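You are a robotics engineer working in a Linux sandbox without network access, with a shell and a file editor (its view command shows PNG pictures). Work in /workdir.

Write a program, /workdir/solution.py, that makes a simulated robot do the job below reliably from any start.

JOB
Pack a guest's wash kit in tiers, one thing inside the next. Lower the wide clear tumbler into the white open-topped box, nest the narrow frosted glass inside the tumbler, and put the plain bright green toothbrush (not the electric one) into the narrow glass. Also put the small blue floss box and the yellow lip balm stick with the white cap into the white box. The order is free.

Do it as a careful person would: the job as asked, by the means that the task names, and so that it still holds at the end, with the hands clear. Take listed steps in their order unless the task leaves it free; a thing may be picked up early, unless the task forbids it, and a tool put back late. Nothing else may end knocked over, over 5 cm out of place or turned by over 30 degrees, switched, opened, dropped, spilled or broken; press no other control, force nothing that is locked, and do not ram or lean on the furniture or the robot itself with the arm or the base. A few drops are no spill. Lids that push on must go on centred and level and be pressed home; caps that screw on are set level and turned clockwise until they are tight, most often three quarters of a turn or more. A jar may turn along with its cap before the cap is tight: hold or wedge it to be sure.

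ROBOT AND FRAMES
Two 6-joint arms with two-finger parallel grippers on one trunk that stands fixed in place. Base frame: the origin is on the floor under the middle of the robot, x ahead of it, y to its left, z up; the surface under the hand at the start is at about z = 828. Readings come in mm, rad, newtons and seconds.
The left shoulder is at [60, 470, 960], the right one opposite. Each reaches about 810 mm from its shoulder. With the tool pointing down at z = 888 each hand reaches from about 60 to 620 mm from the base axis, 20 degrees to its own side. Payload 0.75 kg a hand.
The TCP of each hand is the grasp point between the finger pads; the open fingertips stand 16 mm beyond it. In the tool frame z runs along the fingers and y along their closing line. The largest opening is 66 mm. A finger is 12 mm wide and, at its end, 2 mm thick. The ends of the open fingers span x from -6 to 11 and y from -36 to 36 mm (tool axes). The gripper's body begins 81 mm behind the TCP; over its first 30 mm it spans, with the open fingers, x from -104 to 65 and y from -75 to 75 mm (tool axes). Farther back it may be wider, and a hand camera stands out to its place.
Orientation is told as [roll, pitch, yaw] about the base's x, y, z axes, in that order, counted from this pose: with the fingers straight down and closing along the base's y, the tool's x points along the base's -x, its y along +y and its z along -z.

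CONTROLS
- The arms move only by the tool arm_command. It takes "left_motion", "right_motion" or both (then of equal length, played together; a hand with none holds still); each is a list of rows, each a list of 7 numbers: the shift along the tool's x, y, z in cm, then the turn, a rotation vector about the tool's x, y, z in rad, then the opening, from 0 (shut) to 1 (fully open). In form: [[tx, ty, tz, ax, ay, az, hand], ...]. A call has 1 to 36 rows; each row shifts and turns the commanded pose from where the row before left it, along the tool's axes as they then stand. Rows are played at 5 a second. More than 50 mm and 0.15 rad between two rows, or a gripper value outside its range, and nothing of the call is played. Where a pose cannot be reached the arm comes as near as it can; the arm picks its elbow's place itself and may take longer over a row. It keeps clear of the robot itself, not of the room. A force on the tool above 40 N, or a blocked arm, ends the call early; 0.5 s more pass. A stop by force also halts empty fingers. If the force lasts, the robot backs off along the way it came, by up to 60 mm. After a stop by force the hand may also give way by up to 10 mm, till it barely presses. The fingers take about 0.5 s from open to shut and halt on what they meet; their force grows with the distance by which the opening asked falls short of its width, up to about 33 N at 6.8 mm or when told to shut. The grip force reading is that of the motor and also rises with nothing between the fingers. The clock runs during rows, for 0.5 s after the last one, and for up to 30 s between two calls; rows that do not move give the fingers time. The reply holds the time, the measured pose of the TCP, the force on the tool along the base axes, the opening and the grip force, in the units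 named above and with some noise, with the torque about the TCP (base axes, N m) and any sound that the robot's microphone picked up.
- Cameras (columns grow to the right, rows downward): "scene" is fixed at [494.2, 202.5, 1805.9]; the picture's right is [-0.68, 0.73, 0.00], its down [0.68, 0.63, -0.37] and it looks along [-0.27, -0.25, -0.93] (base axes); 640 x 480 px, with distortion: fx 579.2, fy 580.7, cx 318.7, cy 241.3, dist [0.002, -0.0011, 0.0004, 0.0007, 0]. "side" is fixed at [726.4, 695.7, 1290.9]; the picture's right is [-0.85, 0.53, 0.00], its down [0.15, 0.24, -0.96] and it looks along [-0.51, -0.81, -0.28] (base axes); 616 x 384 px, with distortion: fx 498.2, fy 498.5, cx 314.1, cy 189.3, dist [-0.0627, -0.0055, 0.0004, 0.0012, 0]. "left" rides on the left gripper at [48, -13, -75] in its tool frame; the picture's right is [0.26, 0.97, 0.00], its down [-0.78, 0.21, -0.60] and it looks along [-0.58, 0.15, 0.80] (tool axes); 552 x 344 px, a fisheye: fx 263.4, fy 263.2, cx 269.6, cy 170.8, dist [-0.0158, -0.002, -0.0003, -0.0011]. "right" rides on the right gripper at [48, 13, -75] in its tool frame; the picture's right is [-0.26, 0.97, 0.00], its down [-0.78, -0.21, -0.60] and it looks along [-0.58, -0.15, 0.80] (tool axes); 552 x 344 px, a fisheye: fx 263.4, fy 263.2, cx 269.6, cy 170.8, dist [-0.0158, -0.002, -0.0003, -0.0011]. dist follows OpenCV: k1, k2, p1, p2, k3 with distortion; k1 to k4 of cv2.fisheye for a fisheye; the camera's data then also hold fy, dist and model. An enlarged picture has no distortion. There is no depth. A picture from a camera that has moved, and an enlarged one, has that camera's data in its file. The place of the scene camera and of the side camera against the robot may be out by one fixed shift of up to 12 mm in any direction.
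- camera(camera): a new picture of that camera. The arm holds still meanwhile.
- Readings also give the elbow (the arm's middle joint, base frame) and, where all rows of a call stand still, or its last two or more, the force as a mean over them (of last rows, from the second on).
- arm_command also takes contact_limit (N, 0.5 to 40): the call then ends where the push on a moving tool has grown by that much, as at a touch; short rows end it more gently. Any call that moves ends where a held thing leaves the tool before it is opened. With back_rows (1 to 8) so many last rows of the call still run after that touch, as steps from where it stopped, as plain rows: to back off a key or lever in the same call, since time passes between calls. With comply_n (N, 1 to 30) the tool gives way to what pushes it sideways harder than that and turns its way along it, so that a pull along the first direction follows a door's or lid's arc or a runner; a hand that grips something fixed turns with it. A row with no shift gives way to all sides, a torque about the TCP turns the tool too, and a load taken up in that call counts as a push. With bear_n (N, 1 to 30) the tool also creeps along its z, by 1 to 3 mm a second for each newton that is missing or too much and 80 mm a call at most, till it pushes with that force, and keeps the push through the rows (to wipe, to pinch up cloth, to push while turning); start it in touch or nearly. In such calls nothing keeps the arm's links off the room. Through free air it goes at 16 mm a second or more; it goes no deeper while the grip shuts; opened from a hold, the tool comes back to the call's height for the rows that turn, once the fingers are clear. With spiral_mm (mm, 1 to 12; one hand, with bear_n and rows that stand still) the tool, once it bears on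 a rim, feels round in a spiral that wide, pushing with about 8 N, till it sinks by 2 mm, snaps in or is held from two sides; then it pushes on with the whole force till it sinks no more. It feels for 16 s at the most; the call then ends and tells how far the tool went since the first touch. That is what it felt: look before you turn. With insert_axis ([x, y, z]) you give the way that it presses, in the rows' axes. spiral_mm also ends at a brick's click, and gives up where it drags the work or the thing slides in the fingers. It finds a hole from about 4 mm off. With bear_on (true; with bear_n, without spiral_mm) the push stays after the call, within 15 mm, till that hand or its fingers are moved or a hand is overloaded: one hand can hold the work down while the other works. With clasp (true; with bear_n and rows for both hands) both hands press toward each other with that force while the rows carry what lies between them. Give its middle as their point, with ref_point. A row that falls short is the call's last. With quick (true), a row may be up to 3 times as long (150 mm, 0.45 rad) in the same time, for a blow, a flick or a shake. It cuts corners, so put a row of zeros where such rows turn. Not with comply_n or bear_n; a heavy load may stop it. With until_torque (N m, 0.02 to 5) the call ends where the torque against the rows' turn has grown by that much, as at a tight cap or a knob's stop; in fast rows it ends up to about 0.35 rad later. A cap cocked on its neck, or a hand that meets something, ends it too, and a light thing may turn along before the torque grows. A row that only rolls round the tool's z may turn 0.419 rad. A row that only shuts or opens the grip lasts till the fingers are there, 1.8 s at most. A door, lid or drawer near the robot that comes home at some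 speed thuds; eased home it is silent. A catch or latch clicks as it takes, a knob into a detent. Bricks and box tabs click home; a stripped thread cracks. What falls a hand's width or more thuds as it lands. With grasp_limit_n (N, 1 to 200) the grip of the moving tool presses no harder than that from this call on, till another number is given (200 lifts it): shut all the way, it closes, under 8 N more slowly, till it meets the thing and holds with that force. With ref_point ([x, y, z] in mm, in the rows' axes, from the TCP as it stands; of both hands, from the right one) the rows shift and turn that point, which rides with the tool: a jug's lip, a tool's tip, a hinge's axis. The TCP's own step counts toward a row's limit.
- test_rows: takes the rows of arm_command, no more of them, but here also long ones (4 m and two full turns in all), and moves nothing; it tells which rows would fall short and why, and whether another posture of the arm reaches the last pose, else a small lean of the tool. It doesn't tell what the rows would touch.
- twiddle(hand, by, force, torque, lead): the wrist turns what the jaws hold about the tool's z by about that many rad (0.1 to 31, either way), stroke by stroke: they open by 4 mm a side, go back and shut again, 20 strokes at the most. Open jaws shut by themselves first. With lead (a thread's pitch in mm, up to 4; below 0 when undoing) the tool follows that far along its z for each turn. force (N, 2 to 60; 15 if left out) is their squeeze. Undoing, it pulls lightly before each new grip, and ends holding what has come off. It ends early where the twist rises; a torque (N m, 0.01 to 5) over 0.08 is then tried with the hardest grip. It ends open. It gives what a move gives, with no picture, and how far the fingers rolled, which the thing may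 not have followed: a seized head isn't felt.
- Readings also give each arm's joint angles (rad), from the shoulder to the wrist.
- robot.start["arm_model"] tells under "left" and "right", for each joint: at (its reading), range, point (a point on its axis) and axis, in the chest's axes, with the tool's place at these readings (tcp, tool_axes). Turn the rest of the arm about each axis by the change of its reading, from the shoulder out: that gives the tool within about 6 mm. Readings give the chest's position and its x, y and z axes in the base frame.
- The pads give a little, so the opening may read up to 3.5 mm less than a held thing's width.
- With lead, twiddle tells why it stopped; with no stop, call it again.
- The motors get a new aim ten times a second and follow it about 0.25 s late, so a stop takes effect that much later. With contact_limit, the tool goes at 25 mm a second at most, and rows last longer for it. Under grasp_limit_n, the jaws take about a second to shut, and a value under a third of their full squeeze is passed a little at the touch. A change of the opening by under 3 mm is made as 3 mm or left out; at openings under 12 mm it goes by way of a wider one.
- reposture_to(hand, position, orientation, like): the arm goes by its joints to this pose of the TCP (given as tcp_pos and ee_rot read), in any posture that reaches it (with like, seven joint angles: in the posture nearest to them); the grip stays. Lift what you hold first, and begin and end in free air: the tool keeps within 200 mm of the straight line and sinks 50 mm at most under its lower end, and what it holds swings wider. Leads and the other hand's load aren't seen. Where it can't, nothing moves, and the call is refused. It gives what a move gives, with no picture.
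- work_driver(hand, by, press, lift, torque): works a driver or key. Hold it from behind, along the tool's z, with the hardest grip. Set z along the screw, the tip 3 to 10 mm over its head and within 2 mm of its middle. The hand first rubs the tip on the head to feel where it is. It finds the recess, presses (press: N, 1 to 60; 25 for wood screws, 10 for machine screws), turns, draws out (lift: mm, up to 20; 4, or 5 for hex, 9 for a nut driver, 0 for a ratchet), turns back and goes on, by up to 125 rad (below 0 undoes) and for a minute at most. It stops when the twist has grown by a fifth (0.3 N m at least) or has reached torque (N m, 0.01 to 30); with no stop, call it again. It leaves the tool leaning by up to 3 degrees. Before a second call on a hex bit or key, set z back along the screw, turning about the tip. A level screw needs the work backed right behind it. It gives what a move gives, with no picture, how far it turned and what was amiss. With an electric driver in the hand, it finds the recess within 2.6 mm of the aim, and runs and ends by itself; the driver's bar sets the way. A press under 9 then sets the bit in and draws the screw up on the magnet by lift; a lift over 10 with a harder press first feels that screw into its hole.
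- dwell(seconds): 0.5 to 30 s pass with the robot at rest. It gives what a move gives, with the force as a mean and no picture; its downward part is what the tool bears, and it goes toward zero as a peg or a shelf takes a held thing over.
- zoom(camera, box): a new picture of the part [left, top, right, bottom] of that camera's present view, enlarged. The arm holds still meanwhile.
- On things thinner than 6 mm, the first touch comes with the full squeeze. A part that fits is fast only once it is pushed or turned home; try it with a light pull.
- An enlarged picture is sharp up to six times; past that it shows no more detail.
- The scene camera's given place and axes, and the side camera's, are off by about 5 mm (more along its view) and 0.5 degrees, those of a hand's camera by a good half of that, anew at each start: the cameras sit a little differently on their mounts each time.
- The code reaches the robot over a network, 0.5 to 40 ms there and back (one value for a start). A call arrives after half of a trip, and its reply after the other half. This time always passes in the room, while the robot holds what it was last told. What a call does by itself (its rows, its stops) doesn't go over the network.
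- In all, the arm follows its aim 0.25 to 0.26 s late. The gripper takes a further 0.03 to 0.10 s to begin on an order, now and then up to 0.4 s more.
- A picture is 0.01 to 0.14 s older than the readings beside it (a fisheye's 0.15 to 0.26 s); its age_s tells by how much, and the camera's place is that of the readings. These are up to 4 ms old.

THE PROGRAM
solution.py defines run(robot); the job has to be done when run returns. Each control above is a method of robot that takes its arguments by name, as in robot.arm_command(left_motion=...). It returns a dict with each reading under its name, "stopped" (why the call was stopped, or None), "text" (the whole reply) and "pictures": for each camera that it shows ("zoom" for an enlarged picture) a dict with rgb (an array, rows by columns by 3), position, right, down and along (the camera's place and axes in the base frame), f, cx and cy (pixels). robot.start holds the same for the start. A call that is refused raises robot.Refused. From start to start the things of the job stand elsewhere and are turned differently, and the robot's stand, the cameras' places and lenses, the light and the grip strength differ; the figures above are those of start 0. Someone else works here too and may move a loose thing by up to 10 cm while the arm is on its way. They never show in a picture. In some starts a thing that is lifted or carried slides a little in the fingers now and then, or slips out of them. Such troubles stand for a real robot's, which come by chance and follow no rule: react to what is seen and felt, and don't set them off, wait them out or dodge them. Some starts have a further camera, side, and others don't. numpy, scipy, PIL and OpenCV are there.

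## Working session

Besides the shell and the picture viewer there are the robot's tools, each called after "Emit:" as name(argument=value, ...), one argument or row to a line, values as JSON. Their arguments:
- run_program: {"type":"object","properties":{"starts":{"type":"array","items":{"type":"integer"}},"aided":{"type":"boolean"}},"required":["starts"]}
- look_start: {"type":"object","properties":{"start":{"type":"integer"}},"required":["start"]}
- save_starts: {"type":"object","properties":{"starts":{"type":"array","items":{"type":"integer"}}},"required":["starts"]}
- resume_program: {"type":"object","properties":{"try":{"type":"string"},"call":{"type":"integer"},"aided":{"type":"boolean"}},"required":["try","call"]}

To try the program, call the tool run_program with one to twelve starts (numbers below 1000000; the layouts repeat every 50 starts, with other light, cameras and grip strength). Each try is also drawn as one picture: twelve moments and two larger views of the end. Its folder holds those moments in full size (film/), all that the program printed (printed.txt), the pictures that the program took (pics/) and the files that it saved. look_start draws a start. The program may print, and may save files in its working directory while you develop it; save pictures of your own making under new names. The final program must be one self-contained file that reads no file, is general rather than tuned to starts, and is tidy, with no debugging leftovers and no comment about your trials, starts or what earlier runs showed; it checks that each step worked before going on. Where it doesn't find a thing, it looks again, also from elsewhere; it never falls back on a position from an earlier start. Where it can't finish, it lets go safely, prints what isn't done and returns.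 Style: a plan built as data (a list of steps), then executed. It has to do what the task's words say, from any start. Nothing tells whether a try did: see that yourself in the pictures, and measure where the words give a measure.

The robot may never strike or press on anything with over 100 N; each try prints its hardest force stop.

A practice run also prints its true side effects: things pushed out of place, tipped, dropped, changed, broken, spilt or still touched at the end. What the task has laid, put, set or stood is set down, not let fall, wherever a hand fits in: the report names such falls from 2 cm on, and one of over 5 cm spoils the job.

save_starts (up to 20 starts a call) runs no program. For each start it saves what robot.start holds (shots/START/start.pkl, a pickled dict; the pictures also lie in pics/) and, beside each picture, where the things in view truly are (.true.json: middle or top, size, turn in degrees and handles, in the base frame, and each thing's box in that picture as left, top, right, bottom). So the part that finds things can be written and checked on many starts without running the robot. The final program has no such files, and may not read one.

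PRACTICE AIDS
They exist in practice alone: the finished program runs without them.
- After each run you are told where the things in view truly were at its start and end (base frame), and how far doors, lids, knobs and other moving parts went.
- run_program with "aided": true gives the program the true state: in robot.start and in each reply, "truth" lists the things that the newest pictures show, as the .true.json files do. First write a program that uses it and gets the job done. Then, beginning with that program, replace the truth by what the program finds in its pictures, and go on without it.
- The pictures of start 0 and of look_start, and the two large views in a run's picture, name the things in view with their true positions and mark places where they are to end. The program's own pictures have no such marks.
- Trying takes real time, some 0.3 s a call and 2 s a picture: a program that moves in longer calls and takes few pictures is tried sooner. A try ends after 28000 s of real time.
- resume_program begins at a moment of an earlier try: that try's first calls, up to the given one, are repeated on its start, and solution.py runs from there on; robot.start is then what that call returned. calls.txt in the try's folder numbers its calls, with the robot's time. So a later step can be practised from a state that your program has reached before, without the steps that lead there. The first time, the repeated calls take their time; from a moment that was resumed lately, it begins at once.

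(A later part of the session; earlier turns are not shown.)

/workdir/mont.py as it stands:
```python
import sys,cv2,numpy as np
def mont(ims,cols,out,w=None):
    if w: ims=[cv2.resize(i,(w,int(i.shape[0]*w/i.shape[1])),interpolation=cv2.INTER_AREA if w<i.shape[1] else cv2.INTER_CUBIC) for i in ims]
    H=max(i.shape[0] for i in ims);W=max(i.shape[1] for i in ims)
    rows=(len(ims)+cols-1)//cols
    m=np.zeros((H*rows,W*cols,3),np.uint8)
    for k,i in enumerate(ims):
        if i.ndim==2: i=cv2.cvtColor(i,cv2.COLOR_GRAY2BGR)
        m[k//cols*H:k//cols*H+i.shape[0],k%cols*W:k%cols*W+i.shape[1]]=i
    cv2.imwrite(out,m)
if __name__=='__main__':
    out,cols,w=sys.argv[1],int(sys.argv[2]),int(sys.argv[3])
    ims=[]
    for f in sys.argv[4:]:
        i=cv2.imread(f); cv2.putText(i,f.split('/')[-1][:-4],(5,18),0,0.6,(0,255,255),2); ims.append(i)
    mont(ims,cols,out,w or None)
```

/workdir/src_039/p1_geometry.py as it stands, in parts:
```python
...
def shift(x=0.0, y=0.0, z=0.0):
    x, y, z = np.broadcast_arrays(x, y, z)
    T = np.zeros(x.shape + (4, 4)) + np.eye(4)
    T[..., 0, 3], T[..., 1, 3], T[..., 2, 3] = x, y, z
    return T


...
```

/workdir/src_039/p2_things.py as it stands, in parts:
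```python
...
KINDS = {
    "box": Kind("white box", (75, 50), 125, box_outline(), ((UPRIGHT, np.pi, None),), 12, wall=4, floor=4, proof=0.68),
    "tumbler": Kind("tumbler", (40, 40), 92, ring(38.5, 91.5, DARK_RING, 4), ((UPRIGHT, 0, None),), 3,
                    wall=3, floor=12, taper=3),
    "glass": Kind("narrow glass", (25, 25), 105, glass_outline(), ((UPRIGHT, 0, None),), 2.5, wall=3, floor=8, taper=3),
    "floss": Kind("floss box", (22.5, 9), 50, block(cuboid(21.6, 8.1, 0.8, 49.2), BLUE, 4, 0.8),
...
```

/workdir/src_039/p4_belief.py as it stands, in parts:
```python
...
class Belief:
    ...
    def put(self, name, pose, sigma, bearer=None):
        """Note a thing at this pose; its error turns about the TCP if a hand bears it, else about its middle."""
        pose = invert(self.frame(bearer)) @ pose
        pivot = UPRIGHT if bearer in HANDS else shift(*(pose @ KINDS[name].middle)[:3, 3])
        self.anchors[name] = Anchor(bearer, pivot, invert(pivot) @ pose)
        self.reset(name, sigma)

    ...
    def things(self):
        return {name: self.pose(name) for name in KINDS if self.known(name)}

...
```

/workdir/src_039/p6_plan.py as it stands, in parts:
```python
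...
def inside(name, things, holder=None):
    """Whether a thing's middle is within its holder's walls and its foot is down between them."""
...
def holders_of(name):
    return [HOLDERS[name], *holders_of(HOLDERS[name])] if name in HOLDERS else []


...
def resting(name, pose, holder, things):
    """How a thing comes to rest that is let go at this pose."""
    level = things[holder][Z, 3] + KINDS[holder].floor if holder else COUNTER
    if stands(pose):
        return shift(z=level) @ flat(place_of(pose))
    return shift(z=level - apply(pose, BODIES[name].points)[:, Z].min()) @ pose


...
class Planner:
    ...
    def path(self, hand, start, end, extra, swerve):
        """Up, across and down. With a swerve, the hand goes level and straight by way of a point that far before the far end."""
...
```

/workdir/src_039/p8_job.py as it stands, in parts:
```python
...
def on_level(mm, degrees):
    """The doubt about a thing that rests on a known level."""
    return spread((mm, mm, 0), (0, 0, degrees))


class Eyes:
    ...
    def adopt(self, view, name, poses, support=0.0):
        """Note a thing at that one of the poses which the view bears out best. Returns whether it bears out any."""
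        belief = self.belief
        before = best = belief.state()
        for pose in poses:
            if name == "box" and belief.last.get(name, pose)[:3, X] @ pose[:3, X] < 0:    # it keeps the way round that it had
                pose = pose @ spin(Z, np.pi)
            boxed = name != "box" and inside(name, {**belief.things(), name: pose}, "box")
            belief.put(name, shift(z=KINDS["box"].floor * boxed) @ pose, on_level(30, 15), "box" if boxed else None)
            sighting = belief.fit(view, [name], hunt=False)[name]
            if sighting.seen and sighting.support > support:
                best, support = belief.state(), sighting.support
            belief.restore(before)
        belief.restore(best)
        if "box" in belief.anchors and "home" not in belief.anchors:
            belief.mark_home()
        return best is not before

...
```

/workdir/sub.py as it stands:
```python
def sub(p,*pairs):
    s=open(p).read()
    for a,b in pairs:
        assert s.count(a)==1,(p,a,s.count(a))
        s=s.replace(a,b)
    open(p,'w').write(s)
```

Emit:
run_program(
  starts=[117,121,122,123,124,125,126,127,128,129,130,131],
  aided=true,
)

```text
start 117: the program ran to its end; ended at 651 s after 462 calls; force stops 0; side effects: none; picture: runs/041_start117/film.png
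truly, at the start (base frame, mm): rinsing cup middle [412.0, 152.0, 874.0], turned -158.0 degrees; brush box middle [494.0, -11.0, 890.0], turned 177.0 degrees; toothbrush glass middle [414.0, -204.0, 881.0], turned -43.0 degrees; toothbrush middle [284.0, -20.0, 833.0], turned -90.0 degrees; floss box middle [318.0, 72.0, 853.0], turned -35.0 degrees; lip balm middle [330.0, -110.0, 856.0], turned -90.0 degrees; lip balm cap middle [330.0, -110.0, 881.0], turned -90.0 degrees; cleaning sponge middle [550.0, 240.0, 843.0]; soap dispenser pump middle [638.0, 270.0, 988.0], slid to -0.0 (shut 0.0, open 14.0)
truly, at the end (base frame, mm): rinsing cup middle [519.0, -12.0, 878.0], turned -134.0 degrees; brush box middle [493.0, -12.0, 890.0], turned 178.0 degrees; toothbrush glass middle [519.0, -12.0, 897.0], turned 74.0 degrees; toothbrush middle [514.0, -7.0, 946.0], turned 166.0 degrees; floss box middle [452.0, 11.0, 857.0], turned -2.0 degrees; lip balm middle [444.0, -10.0, 860.0], turned -116.0 degrees; ultraviolet box start button middle [513.0, 390.0, 861.0], slid to -0.0 (shut 0.0, open 3.0); ultraviolet box lid middle [584.0, 470.0, 885.0], turned to -0.0 degrees (shut 0.0, open 100.0); ultraviolet box middle [566.0, 470.0, 853.0], turned -90.0 degrees; basin tap lever middle [675.0, -575.0, 1027.0], turned to -0.0 degrees (shut 0.0, open 26.0); soap dispenser pump middle [638.0, 270.0, 988.0], slid to -0.0 (shut 0.0, open 14.0)
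truly, parts that move: soap dispenser pump slides from 0 (shut) to 14 (open) mm: -0 at the start, -0 to -0 on the way, -0 at the end; ultraviolet box start button slides from 0 (shut) to 3 (open) mm: -0 at the start, -0 to -0 on the way, -0 at the end; ultraviolet box lid turns from 0 (shut) to 100 (open) degrees: -0 at the start, -0 to -0 on the way, -0 at the end; basin tap lever turns from 0 (shut) to 26 (open) degrees: -0 at the start, -0 to -0 on the way, -0 at the end; battery tester test button slides from 0 (shut) to 3 (open) mm: -0 at the start, -0 to -0 on the way, -0 at the end; battery charger power switch turns from 0 (shut) to 12 (open) degrees: -0 at the start, -0 to -0 on the way, -0 at the end
[462] The wash kit is packed.

start 121: the program ran to its end; ended at 705 s after 497 calls; force stops 0; side effects: none; picture: runs/041_start121/film.png
truly, at the start (base frame, mm): rinsing cup middle [358.0, 230.0, 874.0], turned -176.0 degrees; brush box middle [378.0, 23.0, 890.0], turned 18.0 degrees; toothbrush glass middle [504.0, -189.0, 881.0], turned 43.0 degrees; toothbrush middle [334.0, -70.0, 833.0], turned -90.0 degrees; floss box middle [410.0, 121.0, 853.0], turned -3.0 degrees; lip balm middle [380.0, -160.0, 856.0], turned -90.0 degrees; lip balm cap middle [380.0, -160.0, 881.0], turned -90.0 degrees
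truly, at the end (base frame, mm): rinsing cup middle [395.0, 36.0, 878.0], turned 39.0 degrees; brush box middle [375.0, 34.0, 890.0], turned 18.0 degrees; toothbrush glass middle [393.0, 36.0, 897.0], turned 56.0 degrees; toothbrush middle [379.0, 38.0, 944.0], turned 102.0 degrees; floss box middle [337.0, 1.0, 857.0], turned -161.0 degrees; lip balm middle [319.0, 15.0, 860.0], turned -151.0 degrees; ultraviolet box start button middle [563.0, 340.0, 861.0], slid to -0.0 (shut 0.0, open 3.0); ultraviolet box lid middle [634.0, 420.0, 885.0], turned to -0.0 degrees (shut 0.0, open 100.0); ultraviolet box middle [616.0, 420.0, 853.0], turned -90.0 degrees
truly, parts that move: ultraviolet box start button slides from 0 (shut) to 3 (open) mm: -0 at the start, -0 to -0 on the way, -0 at the end; ultraviolet box lid turns from 0 (shut) to 100 (open) degrees: -0 at the start, -0 to -0 on the way, -0 at the end; soap dispenser pump slides from 0 (shut) to 14 (open) mm: -0 at the start, -0 to -0 on the way, -0 at the end; battery tester test button slides from 0 (shut) to 3 (open) mm: -0 at the start, -0 to -0 on the way, -0 at the end; top vanity drawer slides from 0 (shut) to 350 (open) mm: 0 at the start, 0 to 0 on the way, 0 at the end; battery charger power switch turns from 0 (shut) to 12 (open) degrees: -0 at the start, -0 to -0 on the way, -0 at the end; basin tap lever turns from 0 (shut) to 26 (open) degrees: -0 at the start, -0 to -0 on the way, -0 at the end; middle vanity drawer slides from 0 (shut) to 350 (open) mm: 0 at the start, 0 to 0 on the way, 0 at the end
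[497] The wash kit is packed.

start 122: the program ran to its end; ended at 659 s after 463 calls; force stops 0; side effects: none; picture: runs/041_start122/film.png
truly, at the start (base frame, mm): rinsing cup middle [502.0, 175.0, 874.0], turned -2.0 degrees; brush box middle [476.0, 25.0, 890.0], turned 168.0 degrees; toothbrush glass middle [415.0, -209.0, 881.0], turned 85.0 degrees; toothbrush middle [334.0, -70.0, 833.0], turned -90.0 degrees; floss box middle [317.0, 31.0, 853.0], turned -48.0 degrees; lip balm middle [380.0, -160.0, 856.0], turned -90.0 degrees; lip balm cap middle [380.0, -160.0, 881.0], turned -90.0 degrees
truly, at the end (base frame, mm): rinsing cup middle [502.0, 30.0, 878.0], turned 80.0 degrees; brush box middle [480.0, 31.0, 890.0], turned 169.0 degrees; toothbrush glass middle [500.0, 30.0, 897.0], turned 71.0 degrees; toothbrush middle [491.0, 18.0, 945.0], turned 167.0 degrees; floss box middle [432.0, 14.0, 857.0], turned -10.0 degrees; lip balm middle [426.0, 40.0, 860.0], turned -175.0 degrees; ultraviolet box middle [616.0, 420.0, 853.0], turned -90.0 degrees
truly, parts that move: ultraviolet box start button slides from 0 (shut) to 3 (open) mm: -0 at the start, -0 to -0 on the way, -0 at the end; ultraviolet box lid turns from 0 (shut) to 100 (open) degrees: -0 at the start, -0 to -0 on the way, -0 at the end; soap dispenser pump slides from 0 (shut) to 14 (open) mm: -0 at the start, -0 to -0 on the way, -0 at the end; top vanity drawer slides from 0 (shut) to 350 (open) mm: 0 at the start, 0 to 0 on the way, 0 at the end; middle vanity drawer slides from 0 (shut) to 350 (open) mm: 0 at the start, 0 to 0 on the way, 0 at the end
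[463] The wash kit is packed.

start 123: the program ran to its end; ended at 563 s after 389 calls; force stops 0; side effects: none; picture: runs/041_start123/film.png
truly, at the start (base frame, mm): rinsing cup middle [413.0, 254.0, 874.0], turned -11.0 degrees; brush box middle [501.0, 10.0, 890.0], turned -161.0 degrees; toothbrush glass middle [579.0, -151.0, 881.0], turned -48.0 degrees; toothbrush middle [284.0, -20.0, 833.0], turned -90.0 degrees; floss box middle [306.0, 275.0, 853.0], turned -170.0 degrees; lip balm middle [330.0, -110.0, 856.0], turned -90.0 degrees; lip balm cap middle [330.0, -110.0, 881.0], turned -90.0 degrees; cleaning sponge middle [550.0, 240.0, 843.0]; soap dispenser pump middle [638.0, 270.0, 988.0], slid to -0.0 (shut 0.0, open 14.0)
truly, at the end (base frame, mm): rinsing cup middle [526.0, 18.0, 878.0], turned -112.0 degrees; brush box middle [502.0, 9.0, 890.0], turned -160.0 degrees; toothbrush glass middle [527.0, 16.0, 897.0], turned 47.0 degrees; toothbrush middle [515.0, 6.0, 945.0], turned 156.0 degrees; floss box middle [469.0, -25.0, 857.0], turned -163.0 degrees; lip balm middle [471.0, 1.0, 860.0], turned -54.0 degrees; ultraviolet box start button middle [513.0, 390.0, 861.0], slid to -0.0 (shut 0.0, open 3.0); ultraviolet box lid middle [584.0, 470.0, 885.0], turned to -0.0 degrees (shut 0.0, open 100.0); ultraviolet box middle [566.0, 470.0, 853.0], turned -90.0 degrees; basin tap lever middle [675.0, -575.0, 1027.0], turned to -0.0 degrees (shut 0.0, open 26.0); soap dispenser pump middle [638.0, 270.0, 988.0], slid to -0.0 (shut 0.0, open 14.0)
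truly, parts that move: soap dispenser pump slides from 0 (shut) to 14 (open) mm: -0 at the start, -0 to -0 on the way, -0 at the end; ultraviolet box start button slides from 0 (shut) to 3 (open) mm: -0 at the start, -0 to -0 on the way, -0 at the end; ultraviolet box lid turns from 0 (shut) to 100 (open) degrees: -0 at the start, -0 to -0 on the way, -0 at the end; basin tap lever turns from 0 (shut) to 26 (open) degrees: -0 at the start, -0 to -0 on the way, -0 at the end; battery tester test button slides from 0 (shut) to 3 (open) mm: -0 at the start, -0 to -0 on the way, -0 at the end; top vanity drawer slides from 0 (shut) to 350 (open) mm: 0 at the start, 0 to 0 on the way, 0 at the end; middle vanity drawer slides from 0 (shut) to 350 (open) mm: 0 at the start, 0 to 0 on the way, 0 at the end
[389] The wash kit is packed.

start 124: the program ran to its end; ended at 626 s after 419 calls; force stops 0; side effects: none; picture: runs/041_start124/film.png
truly, at the start (base frame, mm): rinsing cup middle [564.0, 181.0, 874.0], turned -83.0 degrees; brush box middle [580.0, 4.0, 890.0], turned -56.0 degrees; toothbrush glass middle [573.0, -204.0, 881.0], turned 93.0 degrees; toothbrush middle [384.0, -70.0, 833.0], turned -90.0 degrees; floss box middle [409.0, 263.0, 853.0], turned 88.0 degrees; lip balm middle [430.0, -160.0, 856.0], turned -90.0 degrees; lip balm cap middle [430.0, -160.0, 881.0], turned -90.0 degrees
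truly, at the end (base frame, mm): rinsing cup middle [591.0, -18.0, 878.0], turned -82.0 degrees; brush box middle [579.0, 4.0, 890.0], turned -56.0 degrees; toothbrush glass middle [589.0, -17.0, 897.0], turned 37.0 degrees; toothbrush middle [590.0, -14.0, 946.0], turned 105.0 degrees; floss box middle [537.0, 27.0, 857.0], turned 125.0 degrees; lip balm middle [552.0, 45.0, 860.0], turned -150.0 degrees; ultraviolet box start button middle [613.0, 340.0, 861.0], slid to -0.0 (shut 0.0, open 3.0)
truly, parts that move: ultraviolet box start button slides from 0 (shut) to 3 (open) mm: -0 at the start, -0 to -0 on the way, -0 at the end; soap dispenser pump slides from 0 (shut) to 14 (open) mm: -0 at the start, -0 to -0 on the way, -0 at the end; ultraviolet box lid turns from 0 (shut) to 100 (open) degrees: -0 at the start, -0 to -0 on the way, -0 at the end; battery charger power switch turns from 0 (shut) to 12 (open) degrees: -0 at the start, -0 to -0 on the way, -0 at the end; battery tester test button slides from 0 (shut) to 3 (open) mm: -0 at the start, -0 to -0 on the way, -0 at the end; middle vanity drawer slides from 0 (shut) to 350 (open) mm: 0 at the start, 0 to 0 on the way, 0 at the end; top vanity drawer slides from 0 (shut) to 350 (open) mm: 0 at the start, 0 to 0 on the way, 0 at the end; basin tap lever turns from 0 (shut) to 26 (open) degrees: -0 at the start, -0 to -0 on the way, -0 at the end
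[419] The wash kit is packed.

start 125: the program ran to its end; ended at 637 s after 440 calls; force stops 0; side effects: none; picture: runs/041_start125/film.png
truly, at the start (base frame, mm): rinsing cup middle [416.0, 203.0, 874.0], turned 31.0 degrees; brush box middle [545.0, -73.0, 890.0], turned -67.0 degrees; toothbrush glass middle [452.0, -224.0, 881.0], turned 103.0 degrees; toothbrush middle [284.0, -70.0, 833.0], turned -90.0 degrees; floss box middle [278.0, 30.0, 853.0], turned 86.0 degrees; lip balm middle [330.0, -160.0, 856.0], turned -90.0 degrees; lip balm cap middle [330.0, -160.0, 881.0], turned -90.0 degrees; soap dispenser pump middle [638.0, 220.0, 988.0], slid to -0.0 (shut 0.0, open 14.0); cleaning sponge middle [550.0, 190.0, 843.0]; ultraviolet box start button middle [513.0, 340.0, 861.0], slid to -0.0 (shut 0.0, open 3.0)
truly, at the end (base frame, mm): rinsing cup middle [560.0, -92.0, 878.0], turned -103.0 degrees; brush box middle [543.0, -72.0, 890.0], turned -57.0 degrees; toothbrush glass middle [560.0, -91.0, 897.0], turned 5.0 degrees; toothbrush middle [561.0, -87.0, 946.0], turned 91.0 degrees; floss box middle [504.0, -46.0, 857.0], turned 124.0 degrees; lip balm middle [525.0, -35.0, 860.0], turned 77.0 degrees; ultraviolet box start button middle [513.0, 340.0, 861.0], slid to -0.0 (shut 0.0, open 3.0); ultraviolet box lid middle [584.0, 420.0, 885.0], turned to -0.0 degrees (shut 0.0, open 100.0); ultraviolet box middle [566.0, 420.0, 853.0], turned -90.0 degrees; basin tap lever middle [675.0, -625.0, 1027.0], turned to -0.0 degrees (shut 0.0, open 26.0)
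truly, parts that move: soap dispenser pump slides from 0 (shut) to 14 (open) mm: -0 at the start, -0 to -0 on the way, -0 at the end; ultraviolet box start button slides from 0 (shut) to 3 (open) mm: -0 at the start, -0 to -0 on the way, -0 at the end; ultraviolet box lid turns from 0 (shut) to 100 (open) degrees: -0 at the start, -0 to -0 on the way, -0 at the end; basin tap lever turns from 0 (shut) to 26 (open) degrees: -0 at the start, -0 to -0 on the way, -0 at the end; battery tester test button slides from 0 (shut) to 3 (open) mm: -0 at the start, -0 to -0 on the way, -0 at the end; top vanity drawer slides from 0 (shut) to 350 (open) mm: 0 at the start, 0 to 0 on the way, 0 at the end; middle vanity drawer slides from 0 (shut) to 350 (open) mm: 0 at the start, 0 to 0 on the way, 0 at the end
[440] The wash kit is packed.

start 126: the program ran to its end; ended at 749 s after 487 calls; force stops 0; side effects: none; picture: runs/041_start126/film.png
truly, at the start (base frame, mm): rinsing cup middle [379.0, 242.0, 874.0], turned 115.0 degrees; brush box middle [521.0, -25.0, 890.0], turned 70.0 degrees; toothbrush glass middle [502.0, -228.0, 881.0], turned -125.0 degrees; toothbrush middle [334.0, -70.0, 833.0], turned -90.0 degrees; floss box middle [374.0, 69.0, 853.0], turned -79.0 degrees; lip balm middle [380.0, -160.0, 856.0], turned -90.0 degrees; lip balm cap middle [380.0, -160.0, 881.0], turned -90.0 degrees; cleaning sponge middle [600.0, 190.0, 843.0]
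truly, at the end (base frame, mm): rinsing cup middle [528.0, -1.0, 878.0], turned -139.0 degrees; brush box middle [522.0, -29.0, 890.0], turned 78.0 degrees; toothbrush glass middle [526.0, 0.0, 897.0], turned -76.0 degrees; toothbrush middle [519.0, 18.0, 945.0], turned 117.0 degrees; floss box middle [492.0, -65.0, 857.0], turned 78.0 degrees; lip balm middle [512.0, -76.0, 860.0], turned -171.0 degrees; ultraviolet box start button middle [563.0, 340.0, 861.0], slid to -0.0 (shut 0.0, open 3.0); ultraviolet box lid middle [634.0, 420.0, 885.0], turned to -0.0 degrees (shut 0.0, open 100.0); ultraviolet box middle [616.0, 420.0, 853.0], turned -90.0 degrees; battery tester test button middle [596.0, 616.0, 851.0], slid to -0.0 (shut 0.0, open 3.0)
truly, parts that move: ultraviolet box start button slides from 0 (shut) to 3 (open) mm: -0 at the start, -0 to -0 on the way, -0 at the end; ultraviolet box lid turns from 0 (shut) to 100 (open) degrees: -0 at the start, -0 to -0 on the way, -0 at the end; battery tester test button slides from 0 (shut) to 3 (open) mm: -0 at the start, -0 to -0 on the way, -0 at the end; soap dispenser pump slides from 0 (shut) to 14 (open) mm: -0 at the start, -0 to -0 on the way, -0 at the end
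[38] Trouble: the white box is not where it was
[487] The wash kit is packed.

start 127: the program ran to its end; ended at 660 s after 453 calls; force stops 0; side effects: none; picture: runs/041_start127/film.png
truly, at the start (base frame, mm): rinsing cup middle [405.0, 181.0, 874.0], turned 24.0 degrees; brush box middle [563.0, -4.0, 890.0], turned 124.0 degrees; toothbrush glass middle [570.0, -152.0, 881.0], turned -8.0 degrees; toothbrush middle [334.0, -120.0, 833.0], turned -90.0 degrees; floss box middle [298.0, 196.0, 853.0], turned 85.0 degrees; lip balm middle [380.0, -210.0, 856.0], turned -90.0 degrees; lip balm cap middle [380.0, -210.0, 881.0], turned -90.0 degrees; cleaning sponge middle [600.0, 140.0, 843.0]; ultraviolet box start button middle [563.0, 290.0, 861.0], slid to -0.0 (shut 0.0, open 3.0); soap dispenser pump middle [688.0, 170.0, 988.0], slid to -0.0 (shut 0.0, open 14.0)
truly, at the end (base frame, mm): rinsing cup middle [577.0, -19.0, 878.0], turned 30.0 degrees; brush box middle [563.0, 1.0, 890.0], turned 125.0 degrees; toothbrush glass middle [576.0, -20.0, 897.0], turned 81.0 degrees; toothbrush middle [573.0, -16.0, 946.0], turned 152.0 degrees; floss box middle [557.0, 48.0, 857.0], turned 124.0 degrees; lip balm middle [532.0, 49.0, 860.0], turned 167.0 degrees; ultraviolet box start button middle [563.0, 290.0, 861.0], slid to -0.0 (shut 0.0, open 3.0); rechargeable battery middle [580.0, 650.0, 853.0], turned -80.0 degrees; ultraviolet box lid middle [634.0, 370.0, 885.0], turned to -0.0 degrees (shut 0.0, open 100.0); ultraviolet box middle [616.0, 370.0, 853.0], turned -90.0 degrees
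truly, parts that move: ultraviolet box start button slides from 0 (shut) to 3 (open) mm: -0 at the start, -0 to -0 on the way, -0 at the end; soap dispenser pump slides from 0 (shut) to 14 (open) mm: -0 at the start, -0 to -0 on the way, -0 at the end; ultraviolet box lid turns from 0 (shut) to 100 (open) degrees: -0 at the start, -0 to -0 on the way, -0 at the end; battery tester test button slides from 0 (shut) to 3 (open) mm: -0 at the start, -0 to -0 on the way, -0 at the end; battery charger power switch turns from 0 (shut) to 12 (open) degrees: -0 at the start, -0 to -0 on the way, -0 at the end; middle vanity drawer slides from 0 (shut) to 350 (open) mm: 0 at the start, 0 to 0 on the way, 0 at the end; top vanity drawer slides from 0 (shut) to 350 (open) mm: 0 at the start, 0 to 0 on the way, 0 at the end
[445] Trouble: the narrow glass did not stay where it was put
[453] The wash kit is packed.

start 128: the program ran to its end; ended at 604 s after 402 calls; force stops 0; side effects: none; picture: runs/041_start128/film.png
truly, at the start (base frame, mm): rinsing cup middle [407.0, 195.0, 874.0], turned -106.0 degrees; brush box middle [571.0, 58.0, 890.0], turned 13.0 degrees; toothbrush glass middle [593.0, -146.0, 881.0], turned -123.0 degrees; toothbrush middle [334.0, -70.0, 833.0], turned -90.0 degrees; floss box middle [413.0, 91.0, 853.0], turned -134.0 degrees; lip balm middle [380.0, -160.0, 856.0], turned -90.0 degrees; lip balm cap middle [380.0, -160.0, 881.0], turned -90.0 degrees; cleaning sponge middle [600.0, 190.0, 843.0]
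truly, at the end (base frame, mm): rinsing cup middle [582.0, 71.0, 878.0], turned -88.0 degrees; brush box middle [555.0, 68.0, 890.0], turned 5.0 degrees; toothbrush glass middle [585.0, 69.0, 897.0], turned 25.0 degrees; toothbrush middle [590.0, 79.0, 946.0], turned 31.0 degrees; floss box middle [510.0, 87.0, 857.0], turned -175.0 degrees; lip balm middle [508.0, 64.0, 860.0], turned -151.0 degrees; ultraviolet box start button middle [563.0, 340.0, 861.0], slid to -0.0 (shut 0.0, open 3.0); ultraviolet box lid middle [634.0, 420.0, 885.0], turned to -0.0 degrees (shut 0.0, open 100.0); ultraviolet box middle [616.0, 420.0, 853.0], turned -90.0 degrees
truly, parts that move: ultraviolet box start button slides from 0 (shut) to 3 (open) mm: -0 at the start, -0 to -0 on the way, -0 at the end; ultraviolet box lid turns from 0 (shut) to 100 (open) degrees: -0 at the start, -0 to -0 on the way, -0 at the end; soap dispenser pump slides from 0 (shut) to 14 (open) mm: -0 at the start, -0 to -0 on the way, -0 at the end; battery tester test button slides from 0 (shut) to 3 (open) mm: -0 at the start, -0 to -0 on the way, -0 at the end; battery charger power switch turns from 0 (shut) to 12 (open) degrees: -0 at the start, -0 to -0 on the way, -0 at the end; top vanity drawer slides from 0 (shut) to 350 (open) mm: 0 at the start, 0 to 0 on the way, 0 at the end; middle vanity drawer slides from 0 (shut) to 350 (open) mm: 0 at the start, 0 to 0 on the way, 0 at the end
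[402] The wash kit is packed.

start 129: the program ran to its end; ended at 657 s after 453 calls; force stops 0; side effects: none; picture: runs/041_start129/film.png
truly, at the start (base frame, mm): rinsing cup middle [404.0, 38.0, 874.0], turned -168.0 degrees; brush box middle [589.0, -18.0, 890.0], turned -74.0 degrees; toothbrush glass middle [430.0, -123.0, 881.0], turned 177.0 degrees; toothbrush middle [334.0, -70.0, 833.0], turned -90.0 degrees; floss box middle [325.0, 150.0, 853.0], turned -104.0 degrees; lip balm middle [380.0, -160.0, 856.0], turned -90.0 degrees; lip balm cap middle [380.0, -160.0, 881.0], turned -90.0 degrees; cleaning sponge middle [600.0, 190.0, 843.0]
truly, at the end (base frame, mm): rinsing cup middle [589.0, -24.0, 878.0], turned 120.0 degrees; brush box middle [579.0, -2.0, 890.0], turned -74.0 degrees; toothbrush glass middle [587.0, -24.0, 897.0], turned -93.0 degrees; toothbrush middle [569.0, -18.0, 944.0], turned 154.0 degrees; floss box middle [587.0, 48.0, 857.0], turned 105.0 degrees; lip balm middle [565.0, 53.0, 860.0], turned 85.0 degrees; ultraviolet box start button middle [563.0, 340.0, 861.0], slid to -0.0 (shut 0.0, open 3.0); ultraviolet box lid middle [634.0, 420.0, 885.0], turned to -0.0 degrees (shut 0.0, open 100.0); ultraviolet box middle [616.0, 420.0, 853.0], turned -90.0 degrees
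truly, parts that move: ultraviolet box start button slides from 0 (shut) to 3 (open) mm: -0 at the start, -0 to -0 on the way, -0 at the end; ultraviolet box lid turns from 0 (shut) to 100 (open) degrees: -0 at the start, -0 to -0 on the way, -0 at the end; soap dispenser pump slides from 0 (shut) to 14 (open) mm: -0 at the start, -0 to -0 on the way, -0 at the end; battery tester test button slides from 0 (shut) to 3 (open) mm: -0 at the start, -0 to -0 on the way, -0 at the end; battery charger power switch turns from 0 (shut) to 12 (open) degrees: -0 at the start, -0 to -0 on the way, -0 at the end; top vanity drawer slides from 0 (shut) to 350 (open) mm: 0 at the start, 0 to 0 on the way, 0 at the end; middle vanity drawer slides from 0 (shut) to 350 (open) mm: 0 at the start, 0 to 0 on the way, 0 at the end
[453] The wash kit is packed.

start 130: the program ran to its end; ended at 550 s after 405 calls; force stops 0; side effects: none; picture: runs/041_start130/film.png
truly, at the start (base frame, mm): rinsing cup middle [278.0, 223.0, 874.0], turned 90.0 degrees; brush box middle [479.0, -41.0, 890.0], turned -51.0 degrees; toothbrush glass middle [491.0, -261.0, 881.0], turned -80.0 degrees; toothbrush middle [284.0, -70.0, 833.0], turned -90.0 degrees; floss box middle [290.0, 83.0, 853.0], turned -65.0 degrees; lip balm middle [330.0, -160.0, 856.0], turned -90.0 degrees; lip balm cap middle [330.0, -160.0, 881.0], turned -90.0 degrees; soap dispenser pump middle [638.0, 220.0, 988.0], slid to -0.0 (shut 0.0, open 14.0); cleaning sponge middle [550.0, 190.0, 843.0]; ultraviolet box start button middle [513.0, 340.0, 861.0], slid to -0.0 (shut 0.0, open 3.0)
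truly, at the end (base frame, mm): rinsing cup middle [486.0, -48.0, 878.0], turned 144.0 degrees; brush box middle [469.0, -29.0, 890.0], turned -50.0 degrees; toothbrush glass middle [485.0, -48.0, 897.0], turned 4.0 degrees; toothbrush middle [481.0, -46.0, 946.0], turned 178.0 degrees; floss box middle [456.0, 15.0, 857.0], turned -51.0 degrees; lip balm middle [438.0, 6.0, 860.0], turned -165.0 degrees; ultraviolet box start button middle [513.0, 340.0, 861.0], slid to -0.0 (shut 0.0, open 3.0); ultraviolet box lid middle [584.0, 420.0, 885.0], turned to -0.0 degrees (shut 0.0, open 100.0); ultraviolet box middle [566.0, 420.0, 853.0], turned -90.0 degrees; battery tester test button middle [546.0, 616.0, 851.0], slid to -0.0 (shut 0.0, open 3.0); basin tap lever middle [675.0, -625.0, 1027.0], turned to -0.0 degrees (shut 0.0, open 26.0); rechargeable battery middle [530.0, 700.0, 853.0], turned -80.0 degrees; battery tester middle [580.0, 620.0, 848.0], turned -84.0 degrees
truly, parts that move: soap dispenser pump slides from 0 (shut) to 14 (open) mm: -0 at the start, -0 to -0 on the way, -0 at the end; ultraviolet box start button slides from 0 (shut) to 3 (open) mm: -0 at the start, -0 to -0 on the way, -0 at the end; ultraviolet box lid turns from 0 (shut) to 100 (open) degrees: -0 at the start, -0 to -0 on the way, -0 at the end; battery tester test button slides from 0 (shut) to 3 (open) mm: -0 at the start, -0 to -0 on the way, -0 at the end; basin tap lever turns from 0 (shut) to 26 (open) degrees: -0 at the start, -0 to -0 on the way, -0 at the end; battery charger power switch turns from 0 (shut) to 12 (open) degrees: -0 at the start, -0 to -0 on the way, -0 at the end
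[405] The wash kit is packed.

start 131: the program ran to its end; ended at 683 s after 486 calls; force stops 0; side effects: none; picture: runs/041_start131/film.png
truly, at the start (base frame, mm): rinsing cup middle [388.0, 143.0, 874.0], turned 80.0 degrees; brush box middle [611.0, -132.0, 890.0], turned 38.0 degrees; toothbrush glass middle [534.0, -276.0, 881.0], turned -44.0 degrees; toothbrush middle [384.0, -70.0, 833.0], turned -90.0 degrees; floss box middle [448.0, 60.0, 853.0], turned -172.0 degrees; lip balm middle [430.0, -160.0, 856.0], turned -90.0 degrees; lip balm cap middle [430.0, -160.0, 881.0], turned -90.0 degrees
truly, at the end (base frame, mm): rinsing cup middle [615.0, -121.0, 878.0], turned -20.0 degrees; brush box middle [596.0, -139.0, 890.0], turned 38.0 degrees; toothbrush glass middle [618.0, -121.0, 897.0], turned -11.0 degrees; toothbrush middle [616.0, -113.0, 946.0], turned 94.0 degrees; floss box middle [548.0, -148.0, 857.0], turned -142.0 degrees; lip balm middle [557.0, -170.0, 860.0], turned 23.0 degrees; ultraviolet box start button middle [613.0, 340.0, 861.0], slid to -0.0 (shut 0.0, open 3.0)
truly, parts that move: ultraviolet box start button slides from 0 (shut) to 3 (open) mm: -0 at the start, -0 to -0 on the way, -0 at the end; soap dispenser pump slides from 0 (shut) to 14 (open) mm: -0 at the start, -0 to -0 on the way, -0 at the end; ultraviolet box lid turns from 0 (shut) to 100 (open) degrees: -0 at the start, -0 to -0 on the way, -0 at the end; basin tap lever turns from 0 (shut) to 26 (open) degrees: -0 at the start, -0 to -0 on the way, -0 at the end; middle vanity drawer slides from 0 (shut) to 350 (open) mm: 0 at the start, 0 to 0 on the way, 0 at the end; top vanity drawer slides from 0 (shut)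 to 350 (open) mm: 0 at the start, 0 to 0 on the way, 0 at the end
[486] The wash kit is packed.
```

```bash
cd /workdir; awk -F'[][ ]' '$2>=432' runs/041_start127/log.txt | cut -c1-150; python3 mont.py v/a.png 3 500 runs/041_start127/f44[2-5].jpg runs/041_start127/f45[0-3].jpg
```

```text
[435 644s]   lower [0.1 0.7 7.6] F [3.9, 1.7, 8.8]
[435 644s] LETGO brush [574.3 -19.5 851.8]
[436 645s]   fingers 66.0 -> 66.0
[438 648s]   fit r box:0.9/0.91 tum:0.8/0.66 gla:1.0/0.30! flo:0.9/0.17? bal:0.6/0.43? bru:0.9/0.67 jump 1.6 
[442 658s]   fit s box:1.0/1.00 jump 0.1 
[443 658s]   fit s tum:1.0/0.93 jump 0.4 
[444 658s]   fit s gla:1.0/0.55? jump 0.0 
[444 658s]   fit s gla:1.0/0.52? jump 0.0 
[445 658s]   fit s gla:1.0/0.57 jump 1.3 
[445 658s] >> Trouble: the narrow glass did not stay where it was put
[446 658s] >> Plan: 
[448 658s]   fit s box:1.0/1.00 jump 0.1 
[449 658s]   fit s tum:1.0/0.93 jump 0.2 
[450 658s]   fit s gla:1.0/0.59 jump 0.0 
[451 658s]   fit s flo:1.0/0.66 jump 0.2 
[452 658s]   fit s bal:1.0/0.55 jump 0.0 
[453 658s]   fit s bru:1.0/0.77 jump 3.9 
[453 658s] >> The wash kit is packed.
[453 658s] END real 2123 cpu 69
```

View /workdir/v/a.png

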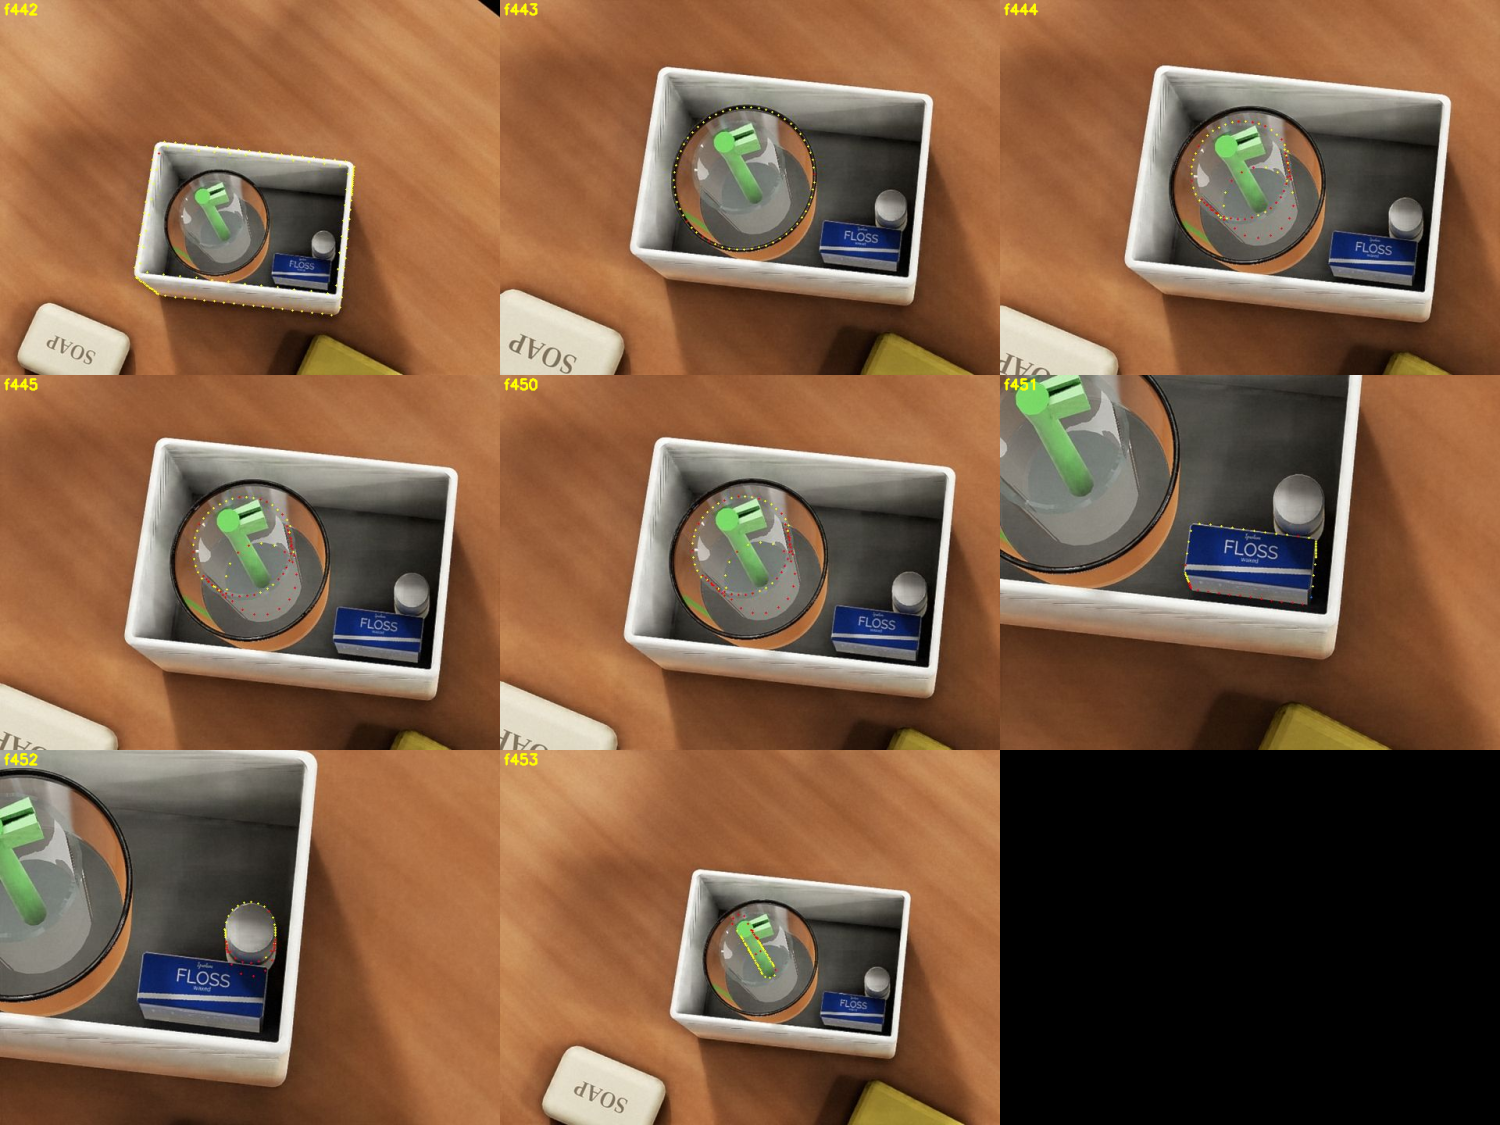

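```bash
cd /workdir; cat > /tmp/e.py <<'EOF'
import sys; sys.path.insert(0,'/workdir')
from sub import sub
sub('/workdir/src/p8_job.py',
 ('''            boxed = name != "box" and inside(name, {**belief.things(), name: pose}, "box")
            belief.put(name, shift(z=KINDS["box"].floor * boxed) @ pose, on_level(30, 15), "box" if boxed else None)
''','''            things = {**belief.things(), name: pose}
            holder = next((holder for holder in holders_of(name) if inside(name, things, holder)), None)
            belief.put(name, resting(name, pose, holder, things) if holder else pose, on_level(30, 15), holder)
'''))
EOF
python3 /tmp/e.py; python3 build.py dbg.py; awk 'length>130{print FILENAME": "FNR": "length}' src/*.py
```

```text
src/p3_vision.py: 47: 138
src/p5_room.py: 106: 134
src/p6_plan.py: 59: 133
src/p6_plan.py: 147: 135
src/p6_plan.py: 215: 133
src/p6_plan.py: 226: 135
src/p6_plan.py: 362: 134
src/p6_plan.py: 368: 137
src/p6_plan.py: 411: 138
src/p8_job.py: 17: 132
src/p8_job.py: 18: 132
src/p8_job.py: 55: 139
```

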